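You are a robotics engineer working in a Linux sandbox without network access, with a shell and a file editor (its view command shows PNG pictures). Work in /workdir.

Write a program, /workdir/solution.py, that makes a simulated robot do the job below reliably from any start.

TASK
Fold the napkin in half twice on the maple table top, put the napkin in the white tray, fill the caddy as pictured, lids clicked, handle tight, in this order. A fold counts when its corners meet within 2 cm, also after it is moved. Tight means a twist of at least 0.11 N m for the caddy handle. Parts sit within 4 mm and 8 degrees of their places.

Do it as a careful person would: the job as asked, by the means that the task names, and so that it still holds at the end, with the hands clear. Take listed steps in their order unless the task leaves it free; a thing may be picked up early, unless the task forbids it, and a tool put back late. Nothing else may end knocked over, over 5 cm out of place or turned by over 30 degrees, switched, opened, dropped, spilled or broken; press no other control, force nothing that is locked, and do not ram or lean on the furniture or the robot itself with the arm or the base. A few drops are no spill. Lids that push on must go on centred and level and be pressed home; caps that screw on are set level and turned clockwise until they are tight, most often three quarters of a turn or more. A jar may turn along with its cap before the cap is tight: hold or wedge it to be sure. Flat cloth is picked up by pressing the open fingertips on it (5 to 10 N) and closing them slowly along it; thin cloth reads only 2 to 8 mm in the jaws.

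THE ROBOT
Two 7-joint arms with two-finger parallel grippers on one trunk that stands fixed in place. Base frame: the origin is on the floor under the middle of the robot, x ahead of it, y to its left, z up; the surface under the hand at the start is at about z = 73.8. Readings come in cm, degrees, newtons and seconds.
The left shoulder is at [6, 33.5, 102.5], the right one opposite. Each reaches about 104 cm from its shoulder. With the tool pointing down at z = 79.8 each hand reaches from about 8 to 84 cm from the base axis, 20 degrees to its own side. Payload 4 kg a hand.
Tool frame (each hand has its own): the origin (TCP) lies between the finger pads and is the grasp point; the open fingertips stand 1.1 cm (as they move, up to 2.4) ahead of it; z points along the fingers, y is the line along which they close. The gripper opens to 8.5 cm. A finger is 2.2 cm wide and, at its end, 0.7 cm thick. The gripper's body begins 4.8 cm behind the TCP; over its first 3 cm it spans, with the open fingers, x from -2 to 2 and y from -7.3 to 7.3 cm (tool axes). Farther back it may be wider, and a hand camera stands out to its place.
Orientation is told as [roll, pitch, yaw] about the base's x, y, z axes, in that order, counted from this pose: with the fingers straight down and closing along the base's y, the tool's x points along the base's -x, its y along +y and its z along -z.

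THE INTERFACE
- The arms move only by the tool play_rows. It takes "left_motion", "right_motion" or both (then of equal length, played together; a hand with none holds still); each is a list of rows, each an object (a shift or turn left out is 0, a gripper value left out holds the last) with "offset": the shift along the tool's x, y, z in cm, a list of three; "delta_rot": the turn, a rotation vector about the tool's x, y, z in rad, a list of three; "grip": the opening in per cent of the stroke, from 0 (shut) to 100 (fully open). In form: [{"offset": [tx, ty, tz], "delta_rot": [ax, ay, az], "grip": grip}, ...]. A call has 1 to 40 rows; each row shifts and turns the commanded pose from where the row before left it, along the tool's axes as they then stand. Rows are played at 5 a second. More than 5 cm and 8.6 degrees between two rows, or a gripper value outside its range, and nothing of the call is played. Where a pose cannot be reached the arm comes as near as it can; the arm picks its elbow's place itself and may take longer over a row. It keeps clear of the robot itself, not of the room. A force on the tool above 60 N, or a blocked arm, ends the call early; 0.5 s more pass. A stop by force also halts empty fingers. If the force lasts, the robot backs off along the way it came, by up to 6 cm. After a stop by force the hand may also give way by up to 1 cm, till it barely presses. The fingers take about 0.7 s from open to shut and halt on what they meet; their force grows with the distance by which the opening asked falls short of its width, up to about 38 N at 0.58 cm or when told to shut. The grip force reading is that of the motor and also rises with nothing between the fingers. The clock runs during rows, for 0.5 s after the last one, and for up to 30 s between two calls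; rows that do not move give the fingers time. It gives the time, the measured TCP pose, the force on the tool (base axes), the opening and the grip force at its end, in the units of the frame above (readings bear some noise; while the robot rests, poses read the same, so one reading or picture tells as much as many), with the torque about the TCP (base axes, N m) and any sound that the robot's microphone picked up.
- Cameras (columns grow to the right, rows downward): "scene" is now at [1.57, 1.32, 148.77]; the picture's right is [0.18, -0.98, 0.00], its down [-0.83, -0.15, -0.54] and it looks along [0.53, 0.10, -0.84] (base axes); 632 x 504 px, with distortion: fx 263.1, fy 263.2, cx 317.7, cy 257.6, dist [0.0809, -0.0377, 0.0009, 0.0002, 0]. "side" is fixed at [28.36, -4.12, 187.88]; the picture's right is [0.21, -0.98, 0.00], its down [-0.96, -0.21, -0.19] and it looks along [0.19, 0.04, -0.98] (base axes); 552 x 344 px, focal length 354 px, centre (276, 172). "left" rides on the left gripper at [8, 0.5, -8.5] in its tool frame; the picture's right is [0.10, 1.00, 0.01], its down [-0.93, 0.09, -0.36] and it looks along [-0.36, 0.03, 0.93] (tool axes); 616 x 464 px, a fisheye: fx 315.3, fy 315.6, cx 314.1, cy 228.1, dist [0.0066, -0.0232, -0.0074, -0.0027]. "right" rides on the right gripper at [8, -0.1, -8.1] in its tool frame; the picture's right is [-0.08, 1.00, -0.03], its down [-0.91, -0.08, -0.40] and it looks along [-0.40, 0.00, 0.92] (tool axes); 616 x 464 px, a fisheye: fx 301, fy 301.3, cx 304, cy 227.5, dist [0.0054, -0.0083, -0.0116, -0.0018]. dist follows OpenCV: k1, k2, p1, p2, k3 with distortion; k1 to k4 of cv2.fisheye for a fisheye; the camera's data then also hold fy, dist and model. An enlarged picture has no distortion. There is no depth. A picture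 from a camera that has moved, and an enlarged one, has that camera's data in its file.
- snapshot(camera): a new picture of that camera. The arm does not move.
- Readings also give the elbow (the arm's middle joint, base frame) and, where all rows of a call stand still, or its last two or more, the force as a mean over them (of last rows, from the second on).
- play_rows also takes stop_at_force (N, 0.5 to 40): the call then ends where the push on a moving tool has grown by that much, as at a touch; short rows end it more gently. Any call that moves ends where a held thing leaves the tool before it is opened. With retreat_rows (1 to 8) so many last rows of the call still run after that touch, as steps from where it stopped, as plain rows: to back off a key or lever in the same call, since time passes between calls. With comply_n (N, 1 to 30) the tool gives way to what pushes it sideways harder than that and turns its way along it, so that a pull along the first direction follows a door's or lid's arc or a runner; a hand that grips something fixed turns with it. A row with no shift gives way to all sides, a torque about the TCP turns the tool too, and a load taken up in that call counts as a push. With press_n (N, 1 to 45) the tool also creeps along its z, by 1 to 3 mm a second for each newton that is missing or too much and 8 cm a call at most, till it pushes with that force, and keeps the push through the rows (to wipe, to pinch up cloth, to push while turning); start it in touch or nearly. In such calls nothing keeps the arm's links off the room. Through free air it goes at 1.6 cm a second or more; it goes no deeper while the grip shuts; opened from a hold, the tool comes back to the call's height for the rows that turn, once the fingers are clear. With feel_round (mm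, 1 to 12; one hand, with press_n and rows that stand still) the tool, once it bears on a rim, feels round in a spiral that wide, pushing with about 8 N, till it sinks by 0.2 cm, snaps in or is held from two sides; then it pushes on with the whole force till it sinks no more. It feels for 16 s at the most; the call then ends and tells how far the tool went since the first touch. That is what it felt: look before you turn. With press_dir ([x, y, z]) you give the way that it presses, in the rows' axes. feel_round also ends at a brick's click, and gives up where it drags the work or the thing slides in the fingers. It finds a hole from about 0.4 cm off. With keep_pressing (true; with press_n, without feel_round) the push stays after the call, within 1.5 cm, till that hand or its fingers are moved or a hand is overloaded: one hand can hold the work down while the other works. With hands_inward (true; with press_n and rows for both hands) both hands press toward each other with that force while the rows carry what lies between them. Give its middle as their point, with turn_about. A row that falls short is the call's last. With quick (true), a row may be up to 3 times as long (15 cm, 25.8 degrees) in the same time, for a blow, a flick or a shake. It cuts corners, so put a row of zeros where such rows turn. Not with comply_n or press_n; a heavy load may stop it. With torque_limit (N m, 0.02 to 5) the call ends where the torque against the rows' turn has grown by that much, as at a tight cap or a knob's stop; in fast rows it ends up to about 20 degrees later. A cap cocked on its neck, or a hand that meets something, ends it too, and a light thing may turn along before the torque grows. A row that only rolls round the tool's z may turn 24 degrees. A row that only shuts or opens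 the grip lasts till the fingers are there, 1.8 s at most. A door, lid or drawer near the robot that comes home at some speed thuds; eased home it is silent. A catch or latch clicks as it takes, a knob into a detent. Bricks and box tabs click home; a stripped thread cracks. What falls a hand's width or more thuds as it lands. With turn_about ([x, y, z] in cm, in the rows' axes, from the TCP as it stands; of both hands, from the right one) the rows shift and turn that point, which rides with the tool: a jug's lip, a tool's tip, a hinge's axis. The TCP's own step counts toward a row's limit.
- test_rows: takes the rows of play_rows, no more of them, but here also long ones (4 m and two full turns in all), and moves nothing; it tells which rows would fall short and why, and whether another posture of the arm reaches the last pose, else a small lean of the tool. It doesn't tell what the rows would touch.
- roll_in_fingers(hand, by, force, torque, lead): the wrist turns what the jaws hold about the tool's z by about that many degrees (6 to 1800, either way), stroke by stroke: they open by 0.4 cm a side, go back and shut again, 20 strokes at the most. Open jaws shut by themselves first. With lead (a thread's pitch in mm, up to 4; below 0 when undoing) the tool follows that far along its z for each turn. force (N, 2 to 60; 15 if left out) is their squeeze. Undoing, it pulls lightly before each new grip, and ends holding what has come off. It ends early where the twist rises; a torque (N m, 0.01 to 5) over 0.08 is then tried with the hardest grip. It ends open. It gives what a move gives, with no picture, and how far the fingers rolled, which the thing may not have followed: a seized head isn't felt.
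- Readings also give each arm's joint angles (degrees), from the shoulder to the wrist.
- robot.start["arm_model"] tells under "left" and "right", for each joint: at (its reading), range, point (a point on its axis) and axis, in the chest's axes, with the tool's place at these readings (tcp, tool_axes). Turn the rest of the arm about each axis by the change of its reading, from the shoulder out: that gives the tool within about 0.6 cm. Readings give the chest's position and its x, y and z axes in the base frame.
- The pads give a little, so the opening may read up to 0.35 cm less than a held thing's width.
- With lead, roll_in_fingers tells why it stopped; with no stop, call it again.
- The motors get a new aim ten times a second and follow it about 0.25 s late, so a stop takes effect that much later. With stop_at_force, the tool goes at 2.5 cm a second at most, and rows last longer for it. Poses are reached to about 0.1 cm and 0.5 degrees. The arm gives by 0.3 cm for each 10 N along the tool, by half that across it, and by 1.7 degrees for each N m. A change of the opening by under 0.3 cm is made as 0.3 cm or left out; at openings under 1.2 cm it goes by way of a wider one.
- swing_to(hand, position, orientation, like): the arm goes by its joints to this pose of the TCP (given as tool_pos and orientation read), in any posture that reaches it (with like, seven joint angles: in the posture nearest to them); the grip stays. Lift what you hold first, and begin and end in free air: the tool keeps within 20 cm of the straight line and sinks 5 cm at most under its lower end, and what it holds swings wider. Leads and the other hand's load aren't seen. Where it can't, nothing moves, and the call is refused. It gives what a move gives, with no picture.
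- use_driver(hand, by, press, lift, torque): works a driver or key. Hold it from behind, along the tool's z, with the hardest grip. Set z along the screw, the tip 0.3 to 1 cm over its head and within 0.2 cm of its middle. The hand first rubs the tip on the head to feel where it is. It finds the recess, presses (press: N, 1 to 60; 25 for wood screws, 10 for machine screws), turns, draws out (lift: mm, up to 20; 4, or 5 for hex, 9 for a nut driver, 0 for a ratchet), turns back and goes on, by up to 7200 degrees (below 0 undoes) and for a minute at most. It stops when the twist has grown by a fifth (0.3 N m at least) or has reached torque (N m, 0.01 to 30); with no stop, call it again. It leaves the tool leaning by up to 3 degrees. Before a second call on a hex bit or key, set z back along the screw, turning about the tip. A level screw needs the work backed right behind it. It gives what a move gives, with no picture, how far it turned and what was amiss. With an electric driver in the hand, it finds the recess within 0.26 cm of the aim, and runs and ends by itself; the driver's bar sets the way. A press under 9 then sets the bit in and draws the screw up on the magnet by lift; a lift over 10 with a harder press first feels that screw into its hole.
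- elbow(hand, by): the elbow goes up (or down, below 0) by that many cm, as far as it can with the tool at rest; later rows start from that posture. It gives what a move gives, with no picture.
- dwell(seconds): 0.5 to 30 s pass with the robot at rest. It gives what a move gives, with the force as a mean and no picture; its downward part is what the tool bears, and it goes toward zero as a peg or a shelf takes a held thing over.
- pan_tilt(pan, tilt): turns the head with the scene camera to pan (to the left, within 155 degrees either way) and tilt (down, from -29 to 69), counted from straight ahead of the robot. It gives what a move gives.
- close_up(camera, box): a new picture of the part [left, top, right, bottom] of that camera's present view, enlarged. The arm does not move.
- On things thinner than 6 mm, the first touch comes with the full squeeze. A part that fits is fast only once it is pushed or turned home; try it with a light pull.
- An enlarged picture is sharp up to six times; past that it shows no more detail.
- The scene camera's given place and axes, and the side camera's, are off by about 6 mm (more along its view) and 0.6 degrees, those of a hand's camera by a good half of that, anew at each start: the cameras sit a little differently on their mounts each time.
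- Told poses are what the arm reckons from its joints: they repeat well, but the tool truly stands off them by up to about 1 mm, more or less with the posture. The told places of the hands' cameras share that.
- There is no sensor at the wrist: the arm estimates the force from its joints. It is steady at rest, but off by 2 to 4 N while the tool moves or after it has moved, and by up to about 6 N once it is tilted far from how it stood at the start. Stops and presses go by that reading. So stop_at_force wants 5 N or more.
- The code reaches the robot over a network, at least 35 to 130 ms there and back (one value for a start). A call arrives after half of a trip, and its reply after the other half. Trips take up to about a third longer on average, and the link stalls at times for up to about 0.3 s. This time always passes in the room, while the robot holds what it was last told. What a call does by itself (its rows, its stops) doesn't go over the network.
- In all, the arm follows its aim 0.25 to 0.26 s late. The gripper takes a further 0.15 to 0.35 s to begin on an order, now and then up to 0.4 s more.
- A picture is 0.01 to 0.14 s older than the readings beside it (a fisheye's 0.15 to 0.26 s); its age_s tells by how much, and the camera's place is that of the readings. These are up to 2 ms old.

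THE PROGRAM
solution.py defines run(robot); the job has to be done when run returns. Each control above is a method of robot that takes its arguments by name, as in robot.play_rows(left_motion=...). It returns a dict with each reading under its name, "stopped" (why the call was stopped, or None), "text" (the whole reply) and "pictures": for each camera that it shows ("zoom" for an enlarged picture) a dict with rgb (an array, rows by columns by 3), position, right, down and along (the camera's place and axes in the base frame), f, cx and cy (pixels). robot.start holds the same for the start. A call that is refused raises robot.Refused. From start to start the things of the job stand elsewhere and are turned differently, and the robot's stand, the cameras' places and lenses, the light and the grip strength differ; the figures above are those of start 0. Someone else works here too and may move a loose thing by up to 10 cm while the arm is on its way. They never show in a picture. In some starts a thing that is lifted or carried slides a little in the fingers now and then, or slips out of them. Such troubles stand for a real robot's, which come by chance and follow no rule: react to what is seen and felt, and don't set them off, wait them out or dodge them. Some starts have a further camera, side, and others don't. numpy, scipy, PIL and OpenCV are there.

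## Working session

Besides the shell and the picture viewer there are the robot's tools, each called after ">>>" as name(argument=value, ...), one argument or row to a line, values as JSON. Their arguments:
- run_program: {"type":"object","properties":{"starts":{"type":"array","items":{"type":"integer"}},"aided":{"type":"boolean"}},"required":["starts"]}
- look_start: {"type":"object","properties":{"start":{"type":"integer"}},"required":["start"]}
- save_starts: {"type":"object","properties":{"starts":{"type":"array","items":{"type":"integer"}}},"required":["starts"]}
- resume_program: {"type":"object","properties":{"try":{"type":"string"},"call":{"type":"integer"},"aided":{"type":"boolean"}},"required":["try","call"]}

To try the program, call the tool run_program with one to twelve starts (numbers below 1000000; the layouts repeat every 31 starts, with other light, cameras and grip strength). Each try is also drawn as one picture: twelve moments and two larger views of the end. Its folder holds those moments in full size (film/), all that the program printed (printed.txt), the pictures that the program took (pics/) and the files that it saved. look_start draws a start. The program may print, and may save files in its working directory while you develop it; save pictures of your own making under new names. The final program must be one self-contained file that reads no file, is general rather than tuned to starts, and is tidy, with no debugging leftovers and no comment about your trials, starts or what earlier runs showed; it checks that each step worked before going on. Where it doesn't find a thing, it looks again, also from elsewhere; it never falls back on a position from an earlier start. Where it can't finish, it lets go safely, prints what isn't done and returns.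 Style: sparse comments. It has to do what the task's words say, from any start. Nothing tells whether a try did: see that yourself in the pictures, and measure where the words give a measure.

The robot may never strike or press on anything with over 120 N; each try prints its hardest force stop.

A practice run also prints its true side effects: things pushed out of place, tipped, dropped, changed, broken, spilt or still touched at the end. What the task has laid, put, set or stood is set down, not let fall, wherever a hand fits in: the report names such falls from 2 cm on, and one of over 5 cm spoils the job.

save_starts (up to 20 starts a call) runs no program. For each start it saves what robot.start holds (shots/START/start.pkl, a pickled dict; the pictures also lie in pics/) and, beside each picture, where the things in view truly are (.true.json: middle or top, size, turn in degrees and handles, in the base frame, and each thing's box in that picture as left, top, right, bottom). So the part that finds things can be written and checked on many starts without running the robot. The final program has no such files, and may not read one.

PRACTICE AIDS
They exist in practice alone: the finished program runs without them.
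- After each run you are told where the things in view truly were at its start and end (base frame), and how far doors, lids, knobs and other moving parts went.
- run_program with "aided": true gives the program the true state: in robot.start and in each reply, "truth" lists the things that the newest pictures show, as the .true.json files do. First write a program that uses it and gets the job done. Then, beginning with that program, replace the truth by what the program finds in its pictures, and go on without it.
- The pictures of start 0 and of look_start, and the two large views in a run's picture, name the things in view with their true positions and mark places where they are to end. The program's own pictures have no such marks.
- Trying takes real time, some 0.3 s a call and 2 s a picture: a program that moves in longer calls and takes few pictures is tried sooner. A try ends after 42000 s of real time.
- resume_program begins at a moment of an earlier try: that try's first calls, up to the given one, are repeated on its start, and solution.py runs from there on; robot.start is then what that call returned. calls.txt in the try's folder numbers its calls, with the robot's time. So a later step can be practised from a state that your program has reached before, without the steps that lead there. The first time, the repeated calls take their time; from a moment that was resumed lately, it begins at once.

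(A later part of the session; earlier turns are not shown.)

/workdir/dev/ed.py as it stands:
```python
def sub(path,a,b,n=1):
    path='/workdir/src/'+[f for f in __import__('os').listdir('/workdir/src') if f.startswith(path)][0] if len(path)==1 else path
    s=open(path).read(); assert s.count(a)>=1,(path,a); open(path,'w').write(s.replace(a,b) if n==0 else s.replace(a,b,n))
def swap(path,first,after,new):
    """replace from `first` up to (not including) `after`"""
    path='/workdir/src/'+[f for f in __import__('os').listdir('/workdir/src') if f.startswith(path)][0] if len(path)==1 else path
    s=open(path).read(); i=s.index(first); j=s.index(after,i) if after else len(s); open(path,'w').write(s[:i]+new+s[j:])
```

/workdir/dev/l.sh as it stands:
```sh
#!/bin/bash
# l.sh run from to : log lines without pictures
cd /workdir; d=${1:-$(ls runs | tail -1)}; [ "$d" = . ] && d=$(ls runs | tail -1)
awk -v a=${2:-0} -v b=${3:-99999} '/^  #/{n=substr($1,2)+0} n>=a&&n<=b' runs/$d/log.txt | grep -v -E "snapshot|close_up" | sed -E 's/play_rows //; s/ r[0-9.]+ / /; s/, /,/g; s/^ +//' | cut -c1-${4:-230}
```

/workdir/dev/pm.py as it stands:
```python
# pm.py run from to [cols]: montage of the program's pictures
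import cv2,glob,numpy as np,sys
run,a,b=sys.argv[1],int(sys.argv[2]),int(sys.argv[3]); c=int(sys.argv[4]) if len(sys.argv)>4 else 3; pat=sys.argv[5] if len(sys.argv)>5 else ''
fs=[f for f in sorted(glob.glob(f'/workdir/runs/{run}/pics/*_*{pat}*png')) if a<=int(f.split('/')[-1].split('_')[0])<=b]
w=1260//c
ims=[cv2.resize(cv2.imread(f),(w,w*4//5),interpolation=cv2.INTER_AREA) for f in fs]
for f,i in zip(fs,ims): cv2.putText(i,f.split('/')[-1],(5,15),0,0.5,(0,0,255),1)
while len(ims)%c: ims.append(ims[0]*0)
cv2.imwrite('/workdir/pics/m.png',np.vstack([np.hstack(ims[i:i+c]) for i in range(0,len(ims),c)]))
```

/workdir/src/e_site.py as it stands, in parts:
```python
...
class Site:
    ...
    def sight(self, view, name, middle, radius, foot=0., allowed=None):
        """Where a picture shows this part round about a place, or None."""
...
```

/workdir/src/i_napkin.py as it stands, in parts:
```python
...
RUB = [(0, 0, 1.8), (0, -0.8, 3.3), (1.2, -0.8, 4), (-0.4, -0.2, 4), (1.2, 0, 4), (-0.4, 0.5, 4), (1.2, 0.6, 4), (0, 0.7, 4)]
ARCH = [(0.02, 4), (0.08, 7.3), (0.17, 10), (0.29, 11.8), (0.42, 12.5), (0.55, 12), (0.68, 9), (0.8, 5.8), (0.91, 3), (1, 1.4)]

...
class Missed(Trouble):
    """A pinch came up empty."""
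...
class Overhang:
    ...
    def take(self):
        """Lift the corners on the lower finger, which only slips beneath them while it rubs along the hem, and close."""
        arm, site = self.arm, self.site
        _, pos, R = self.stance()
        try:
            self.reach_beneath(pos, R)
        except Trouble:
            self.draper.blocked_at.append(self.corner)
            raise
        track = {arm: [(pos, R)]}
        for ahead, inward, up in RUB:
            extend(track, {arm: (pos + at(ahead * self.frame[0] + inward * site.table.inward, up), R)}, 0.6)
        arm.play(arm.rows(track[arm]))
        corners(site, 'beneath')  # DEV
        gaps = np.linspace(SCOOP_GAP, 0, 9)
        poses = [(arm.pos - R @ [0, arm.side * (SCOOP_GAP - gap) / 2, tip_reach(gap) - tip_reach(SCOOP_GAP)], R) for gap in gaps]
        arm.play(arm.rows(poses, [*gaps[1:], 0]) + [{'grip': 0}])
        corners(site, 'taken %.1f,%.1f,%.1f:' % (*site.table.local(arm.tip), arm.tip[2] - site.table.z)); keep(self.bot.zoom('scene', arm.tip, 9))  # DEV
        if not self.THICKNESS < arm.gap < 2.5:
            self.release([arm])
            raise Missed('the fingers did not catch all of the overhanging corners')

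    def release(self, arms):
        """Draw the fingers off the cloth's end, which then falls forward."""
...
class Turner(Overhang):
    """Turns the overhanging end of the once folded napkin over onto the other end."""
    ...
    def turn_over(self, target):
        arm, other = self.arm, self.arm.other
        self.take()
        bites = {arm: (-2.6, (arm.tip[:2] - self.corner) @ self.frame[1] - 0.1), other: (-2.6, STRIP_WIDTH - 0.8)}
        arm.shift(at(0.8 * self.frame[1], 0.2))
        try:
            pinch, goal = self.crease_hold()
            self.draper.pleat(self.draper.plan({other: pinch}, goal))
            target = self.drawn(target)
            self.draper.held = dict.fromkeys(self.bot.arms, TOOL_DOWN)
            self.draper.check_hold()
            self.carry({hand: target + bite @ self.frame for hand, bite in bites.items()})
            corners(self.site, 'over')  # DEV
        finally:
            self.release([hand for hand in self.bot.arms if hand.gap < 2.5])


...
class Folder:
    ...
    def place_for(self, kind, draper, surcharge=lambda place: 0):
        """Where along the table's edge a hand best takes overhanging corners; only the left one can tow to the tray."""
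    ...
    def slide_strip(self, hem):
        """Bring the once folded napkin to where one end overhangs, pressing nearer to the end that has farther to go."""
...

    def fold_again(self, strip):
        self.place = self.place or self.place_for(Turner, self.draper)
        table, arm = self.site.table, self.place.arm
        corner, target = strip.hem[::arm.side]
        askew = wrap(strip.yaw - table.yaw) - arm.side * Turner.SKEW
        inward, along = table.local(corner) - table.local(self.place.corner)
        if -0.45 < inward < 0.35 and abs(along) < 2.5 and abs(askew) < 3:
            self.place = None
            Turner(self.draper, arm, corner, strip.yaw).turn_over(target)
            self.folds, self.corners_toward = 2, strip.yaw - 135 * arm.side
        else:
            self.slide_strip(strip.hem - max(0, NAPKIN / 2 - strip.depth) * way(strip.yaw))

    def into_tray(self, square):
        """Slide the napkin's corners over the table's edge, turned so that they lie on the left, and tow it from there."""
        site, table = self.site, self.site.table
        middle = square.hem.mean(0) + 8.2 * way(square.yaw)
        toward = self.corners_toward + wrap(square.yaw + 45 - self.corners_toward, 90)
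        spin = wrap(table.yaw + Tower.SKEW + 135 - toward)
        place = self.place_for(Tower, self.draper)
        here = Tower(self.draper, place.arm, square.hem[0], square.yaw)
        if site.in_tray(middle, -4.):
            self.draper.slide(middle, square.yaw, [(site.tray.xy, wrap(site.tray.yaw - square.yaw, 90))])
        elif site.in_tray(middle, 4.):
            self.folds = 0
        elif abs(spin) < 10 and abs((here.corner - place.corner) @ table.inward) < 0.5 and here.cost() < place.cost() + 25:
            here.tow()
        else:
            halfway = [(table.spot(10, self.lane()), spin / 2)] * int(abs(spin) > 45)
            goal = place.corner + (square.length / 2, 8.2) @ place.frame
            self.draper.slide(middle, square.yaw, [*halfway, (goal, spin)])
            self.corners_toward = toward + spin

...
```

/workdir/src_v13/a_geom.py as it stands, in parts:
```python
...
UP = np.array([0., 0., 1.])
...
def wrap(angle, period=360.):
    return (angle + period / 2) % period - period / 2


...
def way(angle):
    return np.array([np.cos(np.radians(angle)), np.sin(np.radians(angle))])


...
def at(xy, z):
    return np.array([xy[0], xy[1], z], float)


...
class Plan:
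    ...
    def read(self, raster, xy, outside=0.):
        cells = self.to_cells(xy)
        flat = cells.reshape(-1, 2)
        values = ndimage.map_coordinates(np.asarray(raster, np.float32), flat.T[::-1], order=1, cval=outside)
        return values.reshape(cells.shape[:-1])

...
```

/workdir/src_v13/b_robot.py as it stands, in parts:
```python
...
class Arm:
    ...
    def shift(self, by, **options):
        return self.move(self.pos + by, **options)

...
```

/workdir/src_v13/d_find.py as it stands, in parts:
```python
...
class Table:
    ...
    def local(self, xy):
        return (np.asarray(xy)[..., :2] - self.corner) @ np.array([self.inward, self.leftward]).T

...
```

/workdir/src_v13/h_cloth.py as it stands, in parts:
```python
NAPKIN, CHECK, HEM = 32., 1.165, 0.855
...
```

```bash
cd /workdir && python3 - <<'E'
exec(open('dev/ed.py').read())
swap('i',"RUB = [","ARCH = [(0.02","RUB = [(0, 0, 1.2), (0.4, 0, 1.8), (-0.4, -0.1, 2.3), (0.4, -0.2, 2.7), (-0.3, -0.1, 2.9), (0, 0.1, 2.9)]\n")
sub('i',"Lift the corners on the lower finger, which only slips beneath them while it rubs along the hem, and close.","Lift the corners on the lower finger, rubbing along the hem so that they flatten on it, and close.")
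sub('i',"""        if not self.THICKNESS < arm.gap < 2.5:
            self.release([arm])
            raise Missed('the fingers did not catch all of the overhanging corners')
""","""        if not self.THICKNESS < arm.gap < 2.5:
            self.release([arm])
            raise Missed('the fingers did not catch all of the overhanging corners')
        arm.shift(1.2 * UP, speed=0.6)
""")
sub('i',"arm.shift(at(0.8 * self.frame[1], 0.2))","arm.shift(at(1.1 * self.frame[1], 0))")
swap('i',"    def fold_again","    def into_tray",'''    def fold_again(self, strip):
        """A deep strip has one short ply, which must overhang too; a shallow one has a hem that hangs out of sight."""
        self.place = self.place or self.place_for(Turner, self.draper)
        table, arm = self.site.table, self.place.arm
        hem = strip.hem + np.interp(strip.depth - NAPKIN / 2, [-3, 0, 0.5, 1.1], [-3, 0, 0, 0.5]) * way(strip.yaw)
        askew = wrap(strip.yaw - table.yaw) - arm.side * Turner.SKEW
        inward, along = table.local(hem[::arm.side][0]) - table.local(self.place.corner)
        if -0.45 < inward < 0.35 and abs(along) < 2.5 and abs(askew) < 3:
            self.place, (corner, target) = None, strip.hem[::arm.side]
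            Turner(self.draper, arm, corner, strip.yaw).turn_over(target)
            self.folds, self.corners_toward = 2, strip.yaw - 135 * arm.side
        else:
            self.slide_strip(hem)

''')
E
grep -E '^(NAP|track|tray|packet|  taken)' runs/122_start28/log.txt | sed -n '/^NAP 19/,/^NAP 21/p' | cut -c1-150; dev/l.sh 122_start28 294 325 150 | grep -v close_up; ls runs/122_start28/pics | grep png | tail -130 | head -60 | tr '\n' ' '
```

```text
NAP 19 call 283 0.26 -2.5,42.6,-0.7 -2.6,42.3,-0.6 -3.0,42.4,-0.7 -3.1,42.0,0.4 near [0.3 0.3 0.4 1.2] spread 1.4
packet [[-3.5, 42.8], [3.5, 27.3]] [ 16.97  16.7  282.58   0.83]
  taken -1.0,40.5,1.0: -1.6,41.9,1.7 -1.8,42.4,2.1 -2.1,42.6,2.4 -1.9,42.2,2.2 g 0.29 4.48 call 293
track 151 0 [[-1.0, 40.0], [25.0, 58.0], [33.0, 86.0]] [-119.  -63.]
tray moved [0.9  1.98] 33 40
NAP 20 call 329 0.2 34.8,89.5,3.2 32.3,87.2,3.0 30.6,86.1,2.7 30.4,85.4,1.5 near [3.5 2.  1.4 1.4] spread 6.2
packet [[28.2, 82.6], [40.0, 70.2]] [ 17.07  12.84 198.74   0.14]
NAP 21 call 339 0.4 5.7,39.2,-0.1 5.9,38.9,-0.0 34.9,51.9,3.8 31.5,55.1,2.7 near [0.4 0.4 4.8 4.8] spread 32.1
track 151 0 [[-1.0,40.0],[25.0,58.0],[33.0,86.0]] [-119.  -63.]
#295  t621.2 L [44.6,0.29,76.53] [60.0,-0.3,-178.0] F[1.0,0.9,1.0] g0.29 j[0,62,-13,116,-96,49,88] 
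#297  t623.3 L [47.53,4.76,76.62] [59.9,0.1,160.0] F[0.6,1.3,2.0] g0.29 j[0,64,-5,92,-59,66,63] 
#299  t625.5 L [51.69,8.29,76.57] [60.1,-0.2,138.2] F[1.1,1.1,1.8] g0.29 j[3,75,-2,58,-42,92,53] 
#301  t628.2 L [56.58,9.48,77.26] [40.1,0.0,116.5] F[-0.9,1.1,4.2] g0.32 j[13,76,4,36,-27,101,55] 
#303  t630.5 L [61.33,9.19,77.76] [19.9,-0.4,94.7] F[-0.2,1.1,4.6] g0.29 j[21,71,8,36,-15,92,70] 
#305  t632.7 L [65.73,8.99,77.59] [10.2,-0.1,77.7] F[-1.1,1.3,3.0] g0.29 j[23,70,8,36,-8,84,84] 
#307  t634.9 L [70.23,13.03,77.69] [3.9,0.0,77.6] F[-0.2,0.4,1.3] g0.29 j[19,69,8,38,-8,77,88] 
#309  t637.5 L [74.66,17.44,80.48] [-2.2,0.1,77.6] F[-0.7,0.7,0.7] g0.29 j[15,67,7,37,-7,74,92] 
#311  t639.7 L [79.13,21.6,80.5] [-8.3,0.1,77.6] F[-0.1,0.0,1.5] g0.29 j[10,68,7,36,-7,68,96] 
#313  t641.9 L [83.39,25.87,80.29] [-14.0,-0.1,78.1] F[-1.8,1.3,1.5] g0.29 j[6,70,8,32,-10,64,101] 
#315  t644.1 L [83.05,31.0,80.38] [-13.7,0.1,93.9] F[-1.5,0.0,0.5] g0.29 j[5,69,12,35,-11,63,88] 
tray moved [0.9  1.98] 33 40
#317  t646.8 L [81.98,37.68,82.41] [-14.1,0.1,111.3] F[-2.2,-0.4,0.8] g0.29 j[2,66,16,38,-11,64,75] 
#319  t649.3 L [79.0,41.83,80.55] [-7.8,0.0,127.9] F[-0.8,0.3,0.1] g0.29 j[-1,69,17,34,-13,72,62] 
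#321  t651.6 L [77.63,42.91,78.62] [-6.3,-0.1,133.6] F[-0.5,-0.7,3.1] g0.29 j[-2,69,18,36,-14,71,58] 
#323  t653.8 L [77.63,42.91,78.61] [-6.3,-0.1,133.6] F[-1.2,1.8,1.3] g1.6 j[-2,69,18,37,-14,70,58] 
#324  t655.6 L [77.29,42.69,82.67] [-6.4,0.0,133.6] F[-0.6,0.7,-0.8] g4.54 j[-2,66,18,36,-13,74,58] 
#325  t656.6 L [77.36,42.63,88.72] [-6.4,0.1,133.6] F[-0.3,0.3,-0.2] g4.54 j[-2,64,18,29,-12,83,57] 
150_zoom.png 166_zoom.png 173_scene.png 174_zoom.png 175_zoom.png 176_zoom.png 177_zoom.png 178_zoom.png 179_zoom.png 180_zoom.png 181_zoom.png 197_zoom.png 203_scene.png 204_zoom.png 205_zoom.png 206_zoom.png 207_zoom.png 208_zoom.png 209_zoom.png 210_zoom.png 211_zoom.png 228_zoom.png 234_zoom.png 235_scene.png 237_scene.png 240_scene.png 247_zoom.png 248_zoom.png 249_zoom.png 256_zoom.png 257_zoom.png 258_zoom.png 265_scene.png 267_scene.png 268_zoom.png 273_zoom.png 274_zoom.png 275_zoom.png 281_zoom.png 282_zoom.png 283_zoom.png 290_scene.png 292_scene.png 293_zoom.png 299_zoom.png 301_scene.png 308_zoom.png 309_zoom.png 310_zoom.png 311_zoom.png 318_zoom.png 319_zoom.png 320_zoom.png 321_zoom.png 328_scene.png 330_scene.png 331_zoom.png 333_zoom.png 335_zoom.png 337_zoom.png 
```

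```bash
cd /workdir && python3 dev/pm.py 122_start28 341 367 4
```

```text
(no output)
```

View /workdir/pics/m.png

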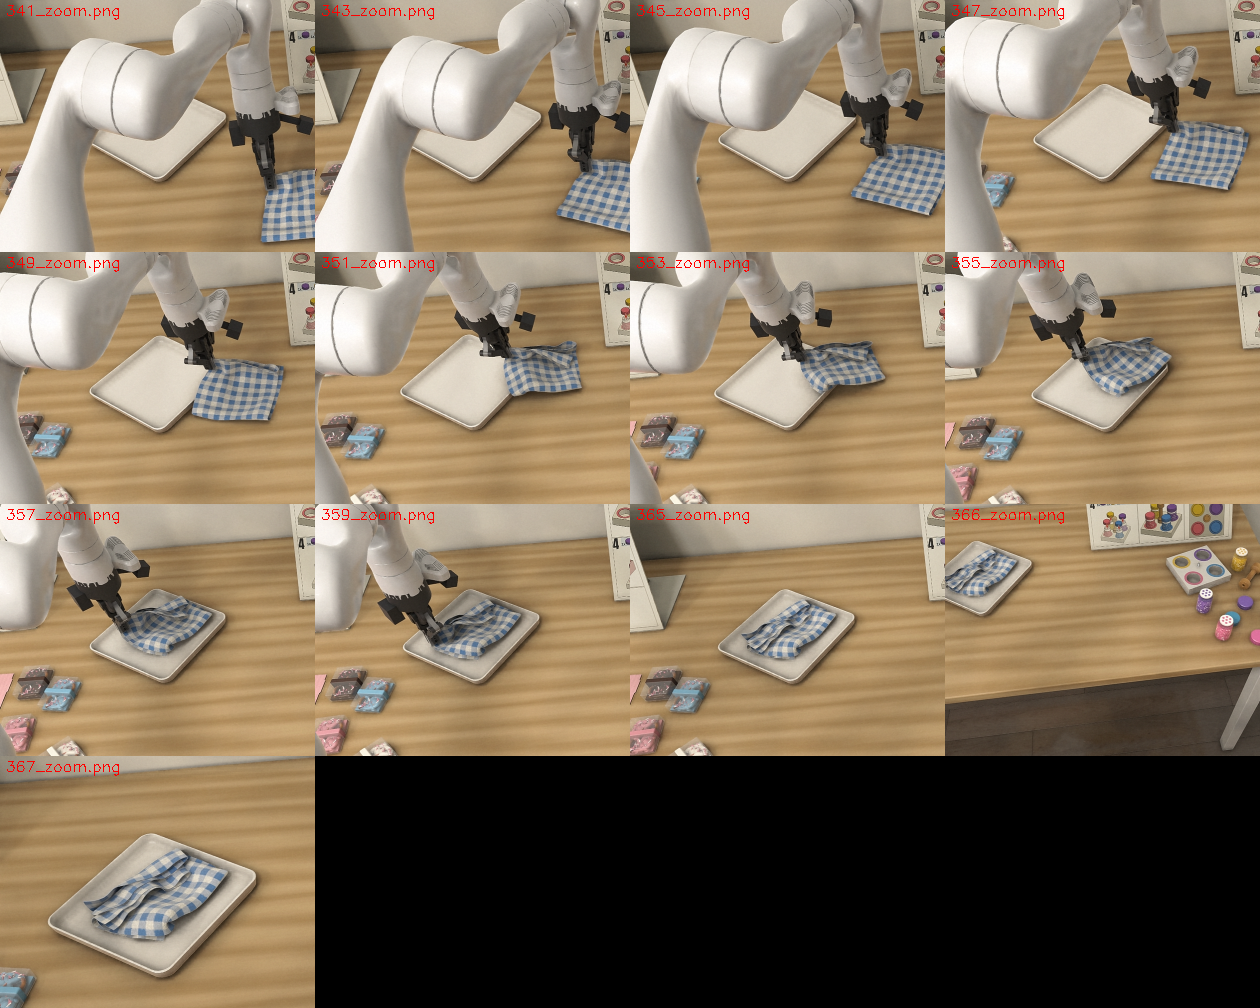

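```bash
cd /workdir && ls && wc src/*.py && cat src/j_main.py && cat dev/final.sh && cat dev/mk.sh && cat dev/devlib.py && cat dev/t3.py
```

```text
__pycache__
dev
pics
runs
shots
solution.py
src
src_v10
src_v11
src_v12
src_v13
src_v6
src_v7
src_v8
src_v9
start0
   184    774   6487 src/a_geom.py
   198   1074   9419 src/b_robot.py
   163    950   8065 src/c_sight.py
   256   1623  13024 src/d_find.py
   372   2387  20497 src/e_site.py
   290   1681  15318 src/f_parts.py
   201    911   9117 src/g_caddy.py
   145    960   8202 src/h_cloth.py
   945   6140  53382 src/i_napkin.py
    29    100   1039 src/j_main.py
  2783  16600 144550 total


def give_up(site):
    """Bring down whatever the hands still hold, and let go of it."""
    for arm in site.bot.arms:
        with contextlib.suppress(Trouble):
            if arm.gap > 0.08 and arm.reading('gripper_force') > 10:
                arm.move(at(arm.pos, min(arm.pos[2], site.level(2.5))), speed=0.5, stop_at_force=6)
                arm.grip(arm.gap + 1.5)
                arm.move(arm.within_reach(arm.pos + 8 * UP, arm.axes), speed=2)


def run(robot):
    site = Site(Bot(robot))
    to_do = ['fold the napkin twice and put it in the tray', 'fill the caddy']
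    try:
        site.explore()
        site.feel_table()
        site.calibrate()
        picker = Picker(site)
        Folder(picker).fold_away()
        del to_do[0]
        Assembly(picker).build()
        print('The napkin lies folded in the tray and the caddy is filled.')
    except Exception as trouble:
        print(f'Stopped: {trouble}. Not done: {"; ".join(to_do)}.')
        give_up(site)
    with contextlib.suppress(Trouble):
        site.park()
#!/bin/bash
cd /workdir; cat src/*.py | grep -v '# DEV$' > solution.py; python3 -m py_compile solution.py; wc solution.py
#!/bin/bash
# mk.sh exp.py : library + dev helpers + experiment -> solution.py
cd /workdir; cat src/*.py dev/devlib.py "$@" > solution.py; python3 -m py_compile solution.py


# ---- dev helpers ----
import time, pickle, os, re
_LOG = open('log.txt', 'w', buffering=1)
np.set_printoptions(precision=2, suppress=True, linewidth=200)
def log(*a): _LOG.write(' '.join(map(str,a))+'\n')
def print(*a): log('PRINT',SPY.n,*a)
class Spy:
    def __init__(s, robot):
        s._r = robot; s.Refused = robot.Refused; s.n = 0; s.t0 = time.time(); s.truth = {}
        s.resumed = None
        s.start = robot.start
        if 'arm_model' not in robot.start or robot.start.get('time_s', 1) > 0:
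            k = int(re.search(r'start(\d+)', os.getcwd()).group(1))
            s.start = pickle.load(open(f'/workdir/dev/starts/{k}.pkl', 'rb')); s.resumed = robot.start
        else:
            k = int(re.search(r'start(\d+)', os.getcwd()).group(1))
            pickle.dump(dict(robot.start), open(f'/workdir/dev/starts/{k}.pkl', 'wb'))
        s.k = k; s.begin = s.now = robot.start.get('time_s', 0)
        for t in (s.start.get('truth') or []) + (robot.start.get('truth') or []): s.truth[t['name']] = t
    def over(s): return s.now > s.begin + P.get('cap', 600)
    def __getattr__(s, name):
        def f(**kw):
            t = time.time(); s.n += 1
            try: o = getattr(s._r, name)(**kw)
            except s.Refused as e:
                log(f'  #{s.n} {name} REFUSED {e}'); raise
            if s.resumed is not None and not s.begin: s.begin = o.get('time_s', 0)
            s.now = o.get('time_s', s.now)
            for th in o.get('truth') or []: s.truth[th['name']] = th
            hs = [h for h in ('left', 'right') if h + '_motion' in kw or kw.get('hand') == h]
            ex = ' '.join(f"{h[0].upper()} {o[h+'_tool_pos']} {o[h+'_orientation']} F{o[h+'_force']} g{o[h+'_finger_gap']} j{[round(x) for x in o[h+'_joint angles']]}" for h in hs if h + '_tool_pos' in o)
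            opt = {k: v for k, v in kw.items() if 'motion' not in k and k not in ('hand', 'position', 'orientation', 'like')}
            log(f"  #{s.n} {name} {opt or ''} r{time.time()-t:.1f} t{o.get('time_s','')} {ex} {(o.get('stopped') or '')[:150]}")
            return o
        return f
def dev_bot(robot):
    global SPY
    SPY = Spy(robot); bot = Bot(SPY)
    if SPY.resumed is not None:
        bot.state.update(SPY.resumed)
        if 'left_tool_pos' not in SPY.resumed: bot.wait(0.5)
        bot.look('scene')
    return bot
def nap(tag=''):
    n = SPY.truth.get('napkin')
    if n: log('NAP', tag, n['own_corners'], 'open', n['lies_open'], 'top', n['top_z'], {k: v for k, v in n.items() if k not in ('own_corners', 'lies_open', 'top_z', 'box', 'name', 'corners')})
    return n and np.array(n['own_corners'])

FS=[]
_fi=Folder.__init__
def _finit(s,p): _fi(s,p); FS[:]=[s]
Folder.__init__=_finit
def checkpoint(site,tag):
    """state for resume_program"""
    b=site.bot; plain=lambda s:s and tuple(s)
    d=dict(errors=b.errors,whites=b.whites,wood=b.wood,table=dict(site.table.__dict__),caddy=plain(site.caddy),tray=plain(site.tray),parts={n:tuple(p) for n,p in site.parts.items()},
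           fitted=site.fitted,ahead=site.ahead,arm=site.arm.name,heap=site.heap,n=SPY.n,F=[(f.folds,f.place and (f.place.arm.name,f.place.corner,f.place.yaw+90*f.place.arm.side),f.corners_toward) for f in FS])
    pickle.dump(d,open(f'state_{tag}.pkl','wb'))
def restore(site,path):
    d=pickle.load(open(path,'rb')); b=site.bot
    b.errors,b.whites,b.wood=d['errors'],d['whites'],d['wood']; site.table=Table.__new__(Table); site.table.__dict__.update(d['table'])
    site.caddy,site.tray=Sighting(*d['caddy']),Sighting(*d['tray']); site.parts={n:Sighting(*p) for n,p in d['parts'].items()}
    site.fitted,site.ahead,site.arm,site.heap=d['fitted'],d['ahead'],getattr(b,d['arm']),d['heap']; SPY.n+=d['n']
def check(site):
    T=SPY.truth
    nm=lambda n:'caddy handle' if n[1]=='wooden' else n[1]+(' sprinkle shaker' if n[0].endswith('shaker') else ' shaker lid')
    if T: log('CHECK z %.2f'%(site.table.z-T['maple table top']['top'][2]),len(site.parts),np.array([norm(p.xy-T[nm(n)]['centre'][:2]) for n,p in site.parts.items() if nm(n) in T]))
def guarded(f):
    def run(robot):
        try: f(dev_bot(robot))
        except Exception:
            import traceback; log(traceback.format_exc())
    return run
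SHOTS=[0]
def snapshot(site):
    """table-aligned top view with mask outline and corners"""
    tb,c=site.table,site.cloth; k=0.14
    S,Tt=np.meshgrid(np.arange(42,-4,-k),np.arange(80,20,-k),indexing='ij')
    xy=tb.corner+S[...,None]*tb.inward+Tt[...,None]*tb.leftward
    im=c.view.sample(np.dstack([xy,np.full(S.shape,tb.z+.2)])).copy()
    m=c.read(c.mask,xy)>0.5; im[m&~ndimage.binary_erosion(m)]=(0,255,0)
    px=lambda p:tuple(int(v) for v in ((np.array([42,80])-tb.local(p))/k)[::-1])
    for q in c.corners: cv2.circle(im,px(q.xy),7,(255,0,0),1)
    n=SPY.truth.get('napkin')
    if n:
        cs=np.array(n['own_corners'])
        for i,p in enumerate(cs): cv2.putText(im,str(i),px(p),0,0.45,(255,255,0),1)
        D=np.linalg.norm(cs[:,None]-cs,axis=2)
        log('NAP',SHOTS[0],'call',SPY.n,n['lies_open'],*((' '.join('%.1f,%.1f,%.1f'%(*tb.local(p),p[2]-tb.z) for p in cs),'near',np.sort(D,1)[:,1].round(1),'spread %.1f'%D.max()) if np.sort(D,1)[:,1].max()<6 else ()))
    cv2.imwrite(f'pics/9{SHOTS[0]:02d}.png',im[:,:,::-1]); checkpoint(site,SHOTS[0]); dump(site,SHOTS[0]); SHOTS[0]+=1
def dump(site,tag):
    d=dict(site.cloth.view.__dict__); d['rgb']=cv2.imencode('.jpg',d['rgb'],[cv2.IMWRITE_JPEG_QUALITY,98,cv2.IMWRITE_JPEG_SAMPLING_FACTOR,cv2.IMWRITE_JPEG_SAMPLING_FACTOR_444])[1]
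    pickle.dump((d,SPY.truth.get('napkin')),open(f'view_{tag}.pkl','wb'))
def resumed(bot,run,tag):
    site=Site(bot); restore(site,f'/workdir/runs/{run}/state_{tag}.pkl'); site.survey(); SHOTS[0]=10*(tag//10+1)
    F=Folder(Picker(site))
    for f in pickle.load(open(f'/workdir/runs/{run}/state_{tag}.pkl','rb')).get('F',[]):
        F.folds,F.corners_toward=f[0],f[2]; F.place=f[1] and Turner(F.draper,getattr(bot,f[1][0]),*f[1][1:])
    return site,F
def hanging(site,tag='HANG',arms=None):
    if not SPY.truth: return
    b=site.bot; tb=site.table; m=np.mean([a.tip for a in arms or b.arms],0); keep(b.zoom('scene',m-7*UP,16))
    log(tag,' '.join('%.1f,%.1f,%.1f'%(*(tb.local(p)-tb.local(m)),p[2]-m[2]) for p in np.array(SPY.truth['napkin']['own_corners'])))

import json
P={}
def params(**d):
    q=json.load(open('/workdir/dev/queue.json')); P.update(d)
    if q: P.update(q[0]); log('PARAMS',q[0]); json.dump(q[1:],open('/workdir/dev/queue.json','w'))
KEPT=[0]
def keep(view,flip=False):
    cv2.imwrite(f'pics/k{KEPT[0]:02d}.png',view.rgb[::-1,::-1,::-1] if flip else view.rgb[:,:,::-1]); KEPT[0]+=1
def lag(site):
    if not P.get('lag'): return
    b=site.bot; b.wait(0.5); c=np.array(SPY.truth['napkin']['own_corners']); log(' lag',np.linalg.norm(c-b.right.tip,axis=1).round(1),b.left.gap,b.right.gap)
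def lag2(site,tag=''):
    b=site.bot; b.wait(0.5); c=site.table.local(np.array(SPY.truth['napkin']['own_corners']))
    log(' ',tag,'len %.1f lag %.1f %.1f across %.1f %.1f s %.1f %.1f mid %.1f'%(c[0,1]-c[1,1],c[3,1]-c[0,1],c[1,1]-c[2,1],c[3,0]-c[0,0],c[2,0]-c[1,0],c[0,0],c[1,0],c[:,1].mean()-site.table.local(b.right.tip)[1]),b.left.gap,b.right.gap)
def ridge(site):
    if SPY.truth: keep(site.bot.zoom('scene',(site.bot.left.tip+site.bot.right.tip)/2,14))
def corners(site,tag=''):
    if not SPY.truth: return
    site.bot.look('scene'); tb=site.table
    log(' ',tag,' '.join('%.1f,%.1f,%.1f'%(*tb.local(p),p[2]-tb.z) for p in np.array(SPY.truth['napkin']['own_corners'])),'g',site.bot.left.gap,site.bot.right.gap,'call',SPY.n)
def verdict(site):
    if not SPY.truth: return
    site.park(); site.bot.look('scene'); T=SPY.truth; c=T['sprinkle caddy']; z=T['maple table top']['top'][2]; c0=[t for t in SPY.start['truth'] if t['name']=='sprinkle caddy'][0]
    f=lambda n,xy:'%.2f/%.1f'%(norm(np.array(T[n]['centre'][:2])-xy),T[n]['centre'][2]-z) if n in T else '?'
    yaw=site.caddy.yaw+wrap(c['yaw']-site.caddy.yaw,90); w=lambda k:np.array(c['centre'][:2])+spun(WELLS[k],yaw)
    log('END caddy %.1f %d'%(norm(np.subtract(c['centre'],c0['centre'])),wrap(c['yaw']-c0['yaw'])),'H',f('caddy handle',c['centre'][:2]),'S',*[f(k+' sprinkle shaker',w(k)) for k in WELLS],'L',*[f(k+' shaker lid',w(k)) for k in WELLS])
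def corner_zoom(site):
    if not SPY.truth: return
    c=np.array(SPY.truth['napkin']['own_corners']); v=site.bot.zoom('scene',c.mean(0),5); keep(v)
    d=dict(v.__dict__); d['rgb']=cv2.imencode('.png',d['rgb'])[1]; pickle.dump((d,c),open(f'corner_{SHOTS[0]-1}.pkl','wb'))
@guarded
def run(bot):
    P['cap']=800
    site=Site(bot)
    site.explore(); site.feel_table(); site.calibrate(); check(site); snapshot(site)
    p=Picker(site); F=Folder(p); log('lane',F.lane())
    try: F.fold_away(); log('NAPKIN DONE',SPY.now)
    except Trouble as t: log('NAPKIN FAILED',t); return
    keep(bot.zoom('scene',at(site.tray.xy,site.table.z),17))
    try: Assembly(p).build()
    finally: verdict(site); keep(bot.zoom('scene',at(site.caddy.xy,site.table.z+3),12))
```

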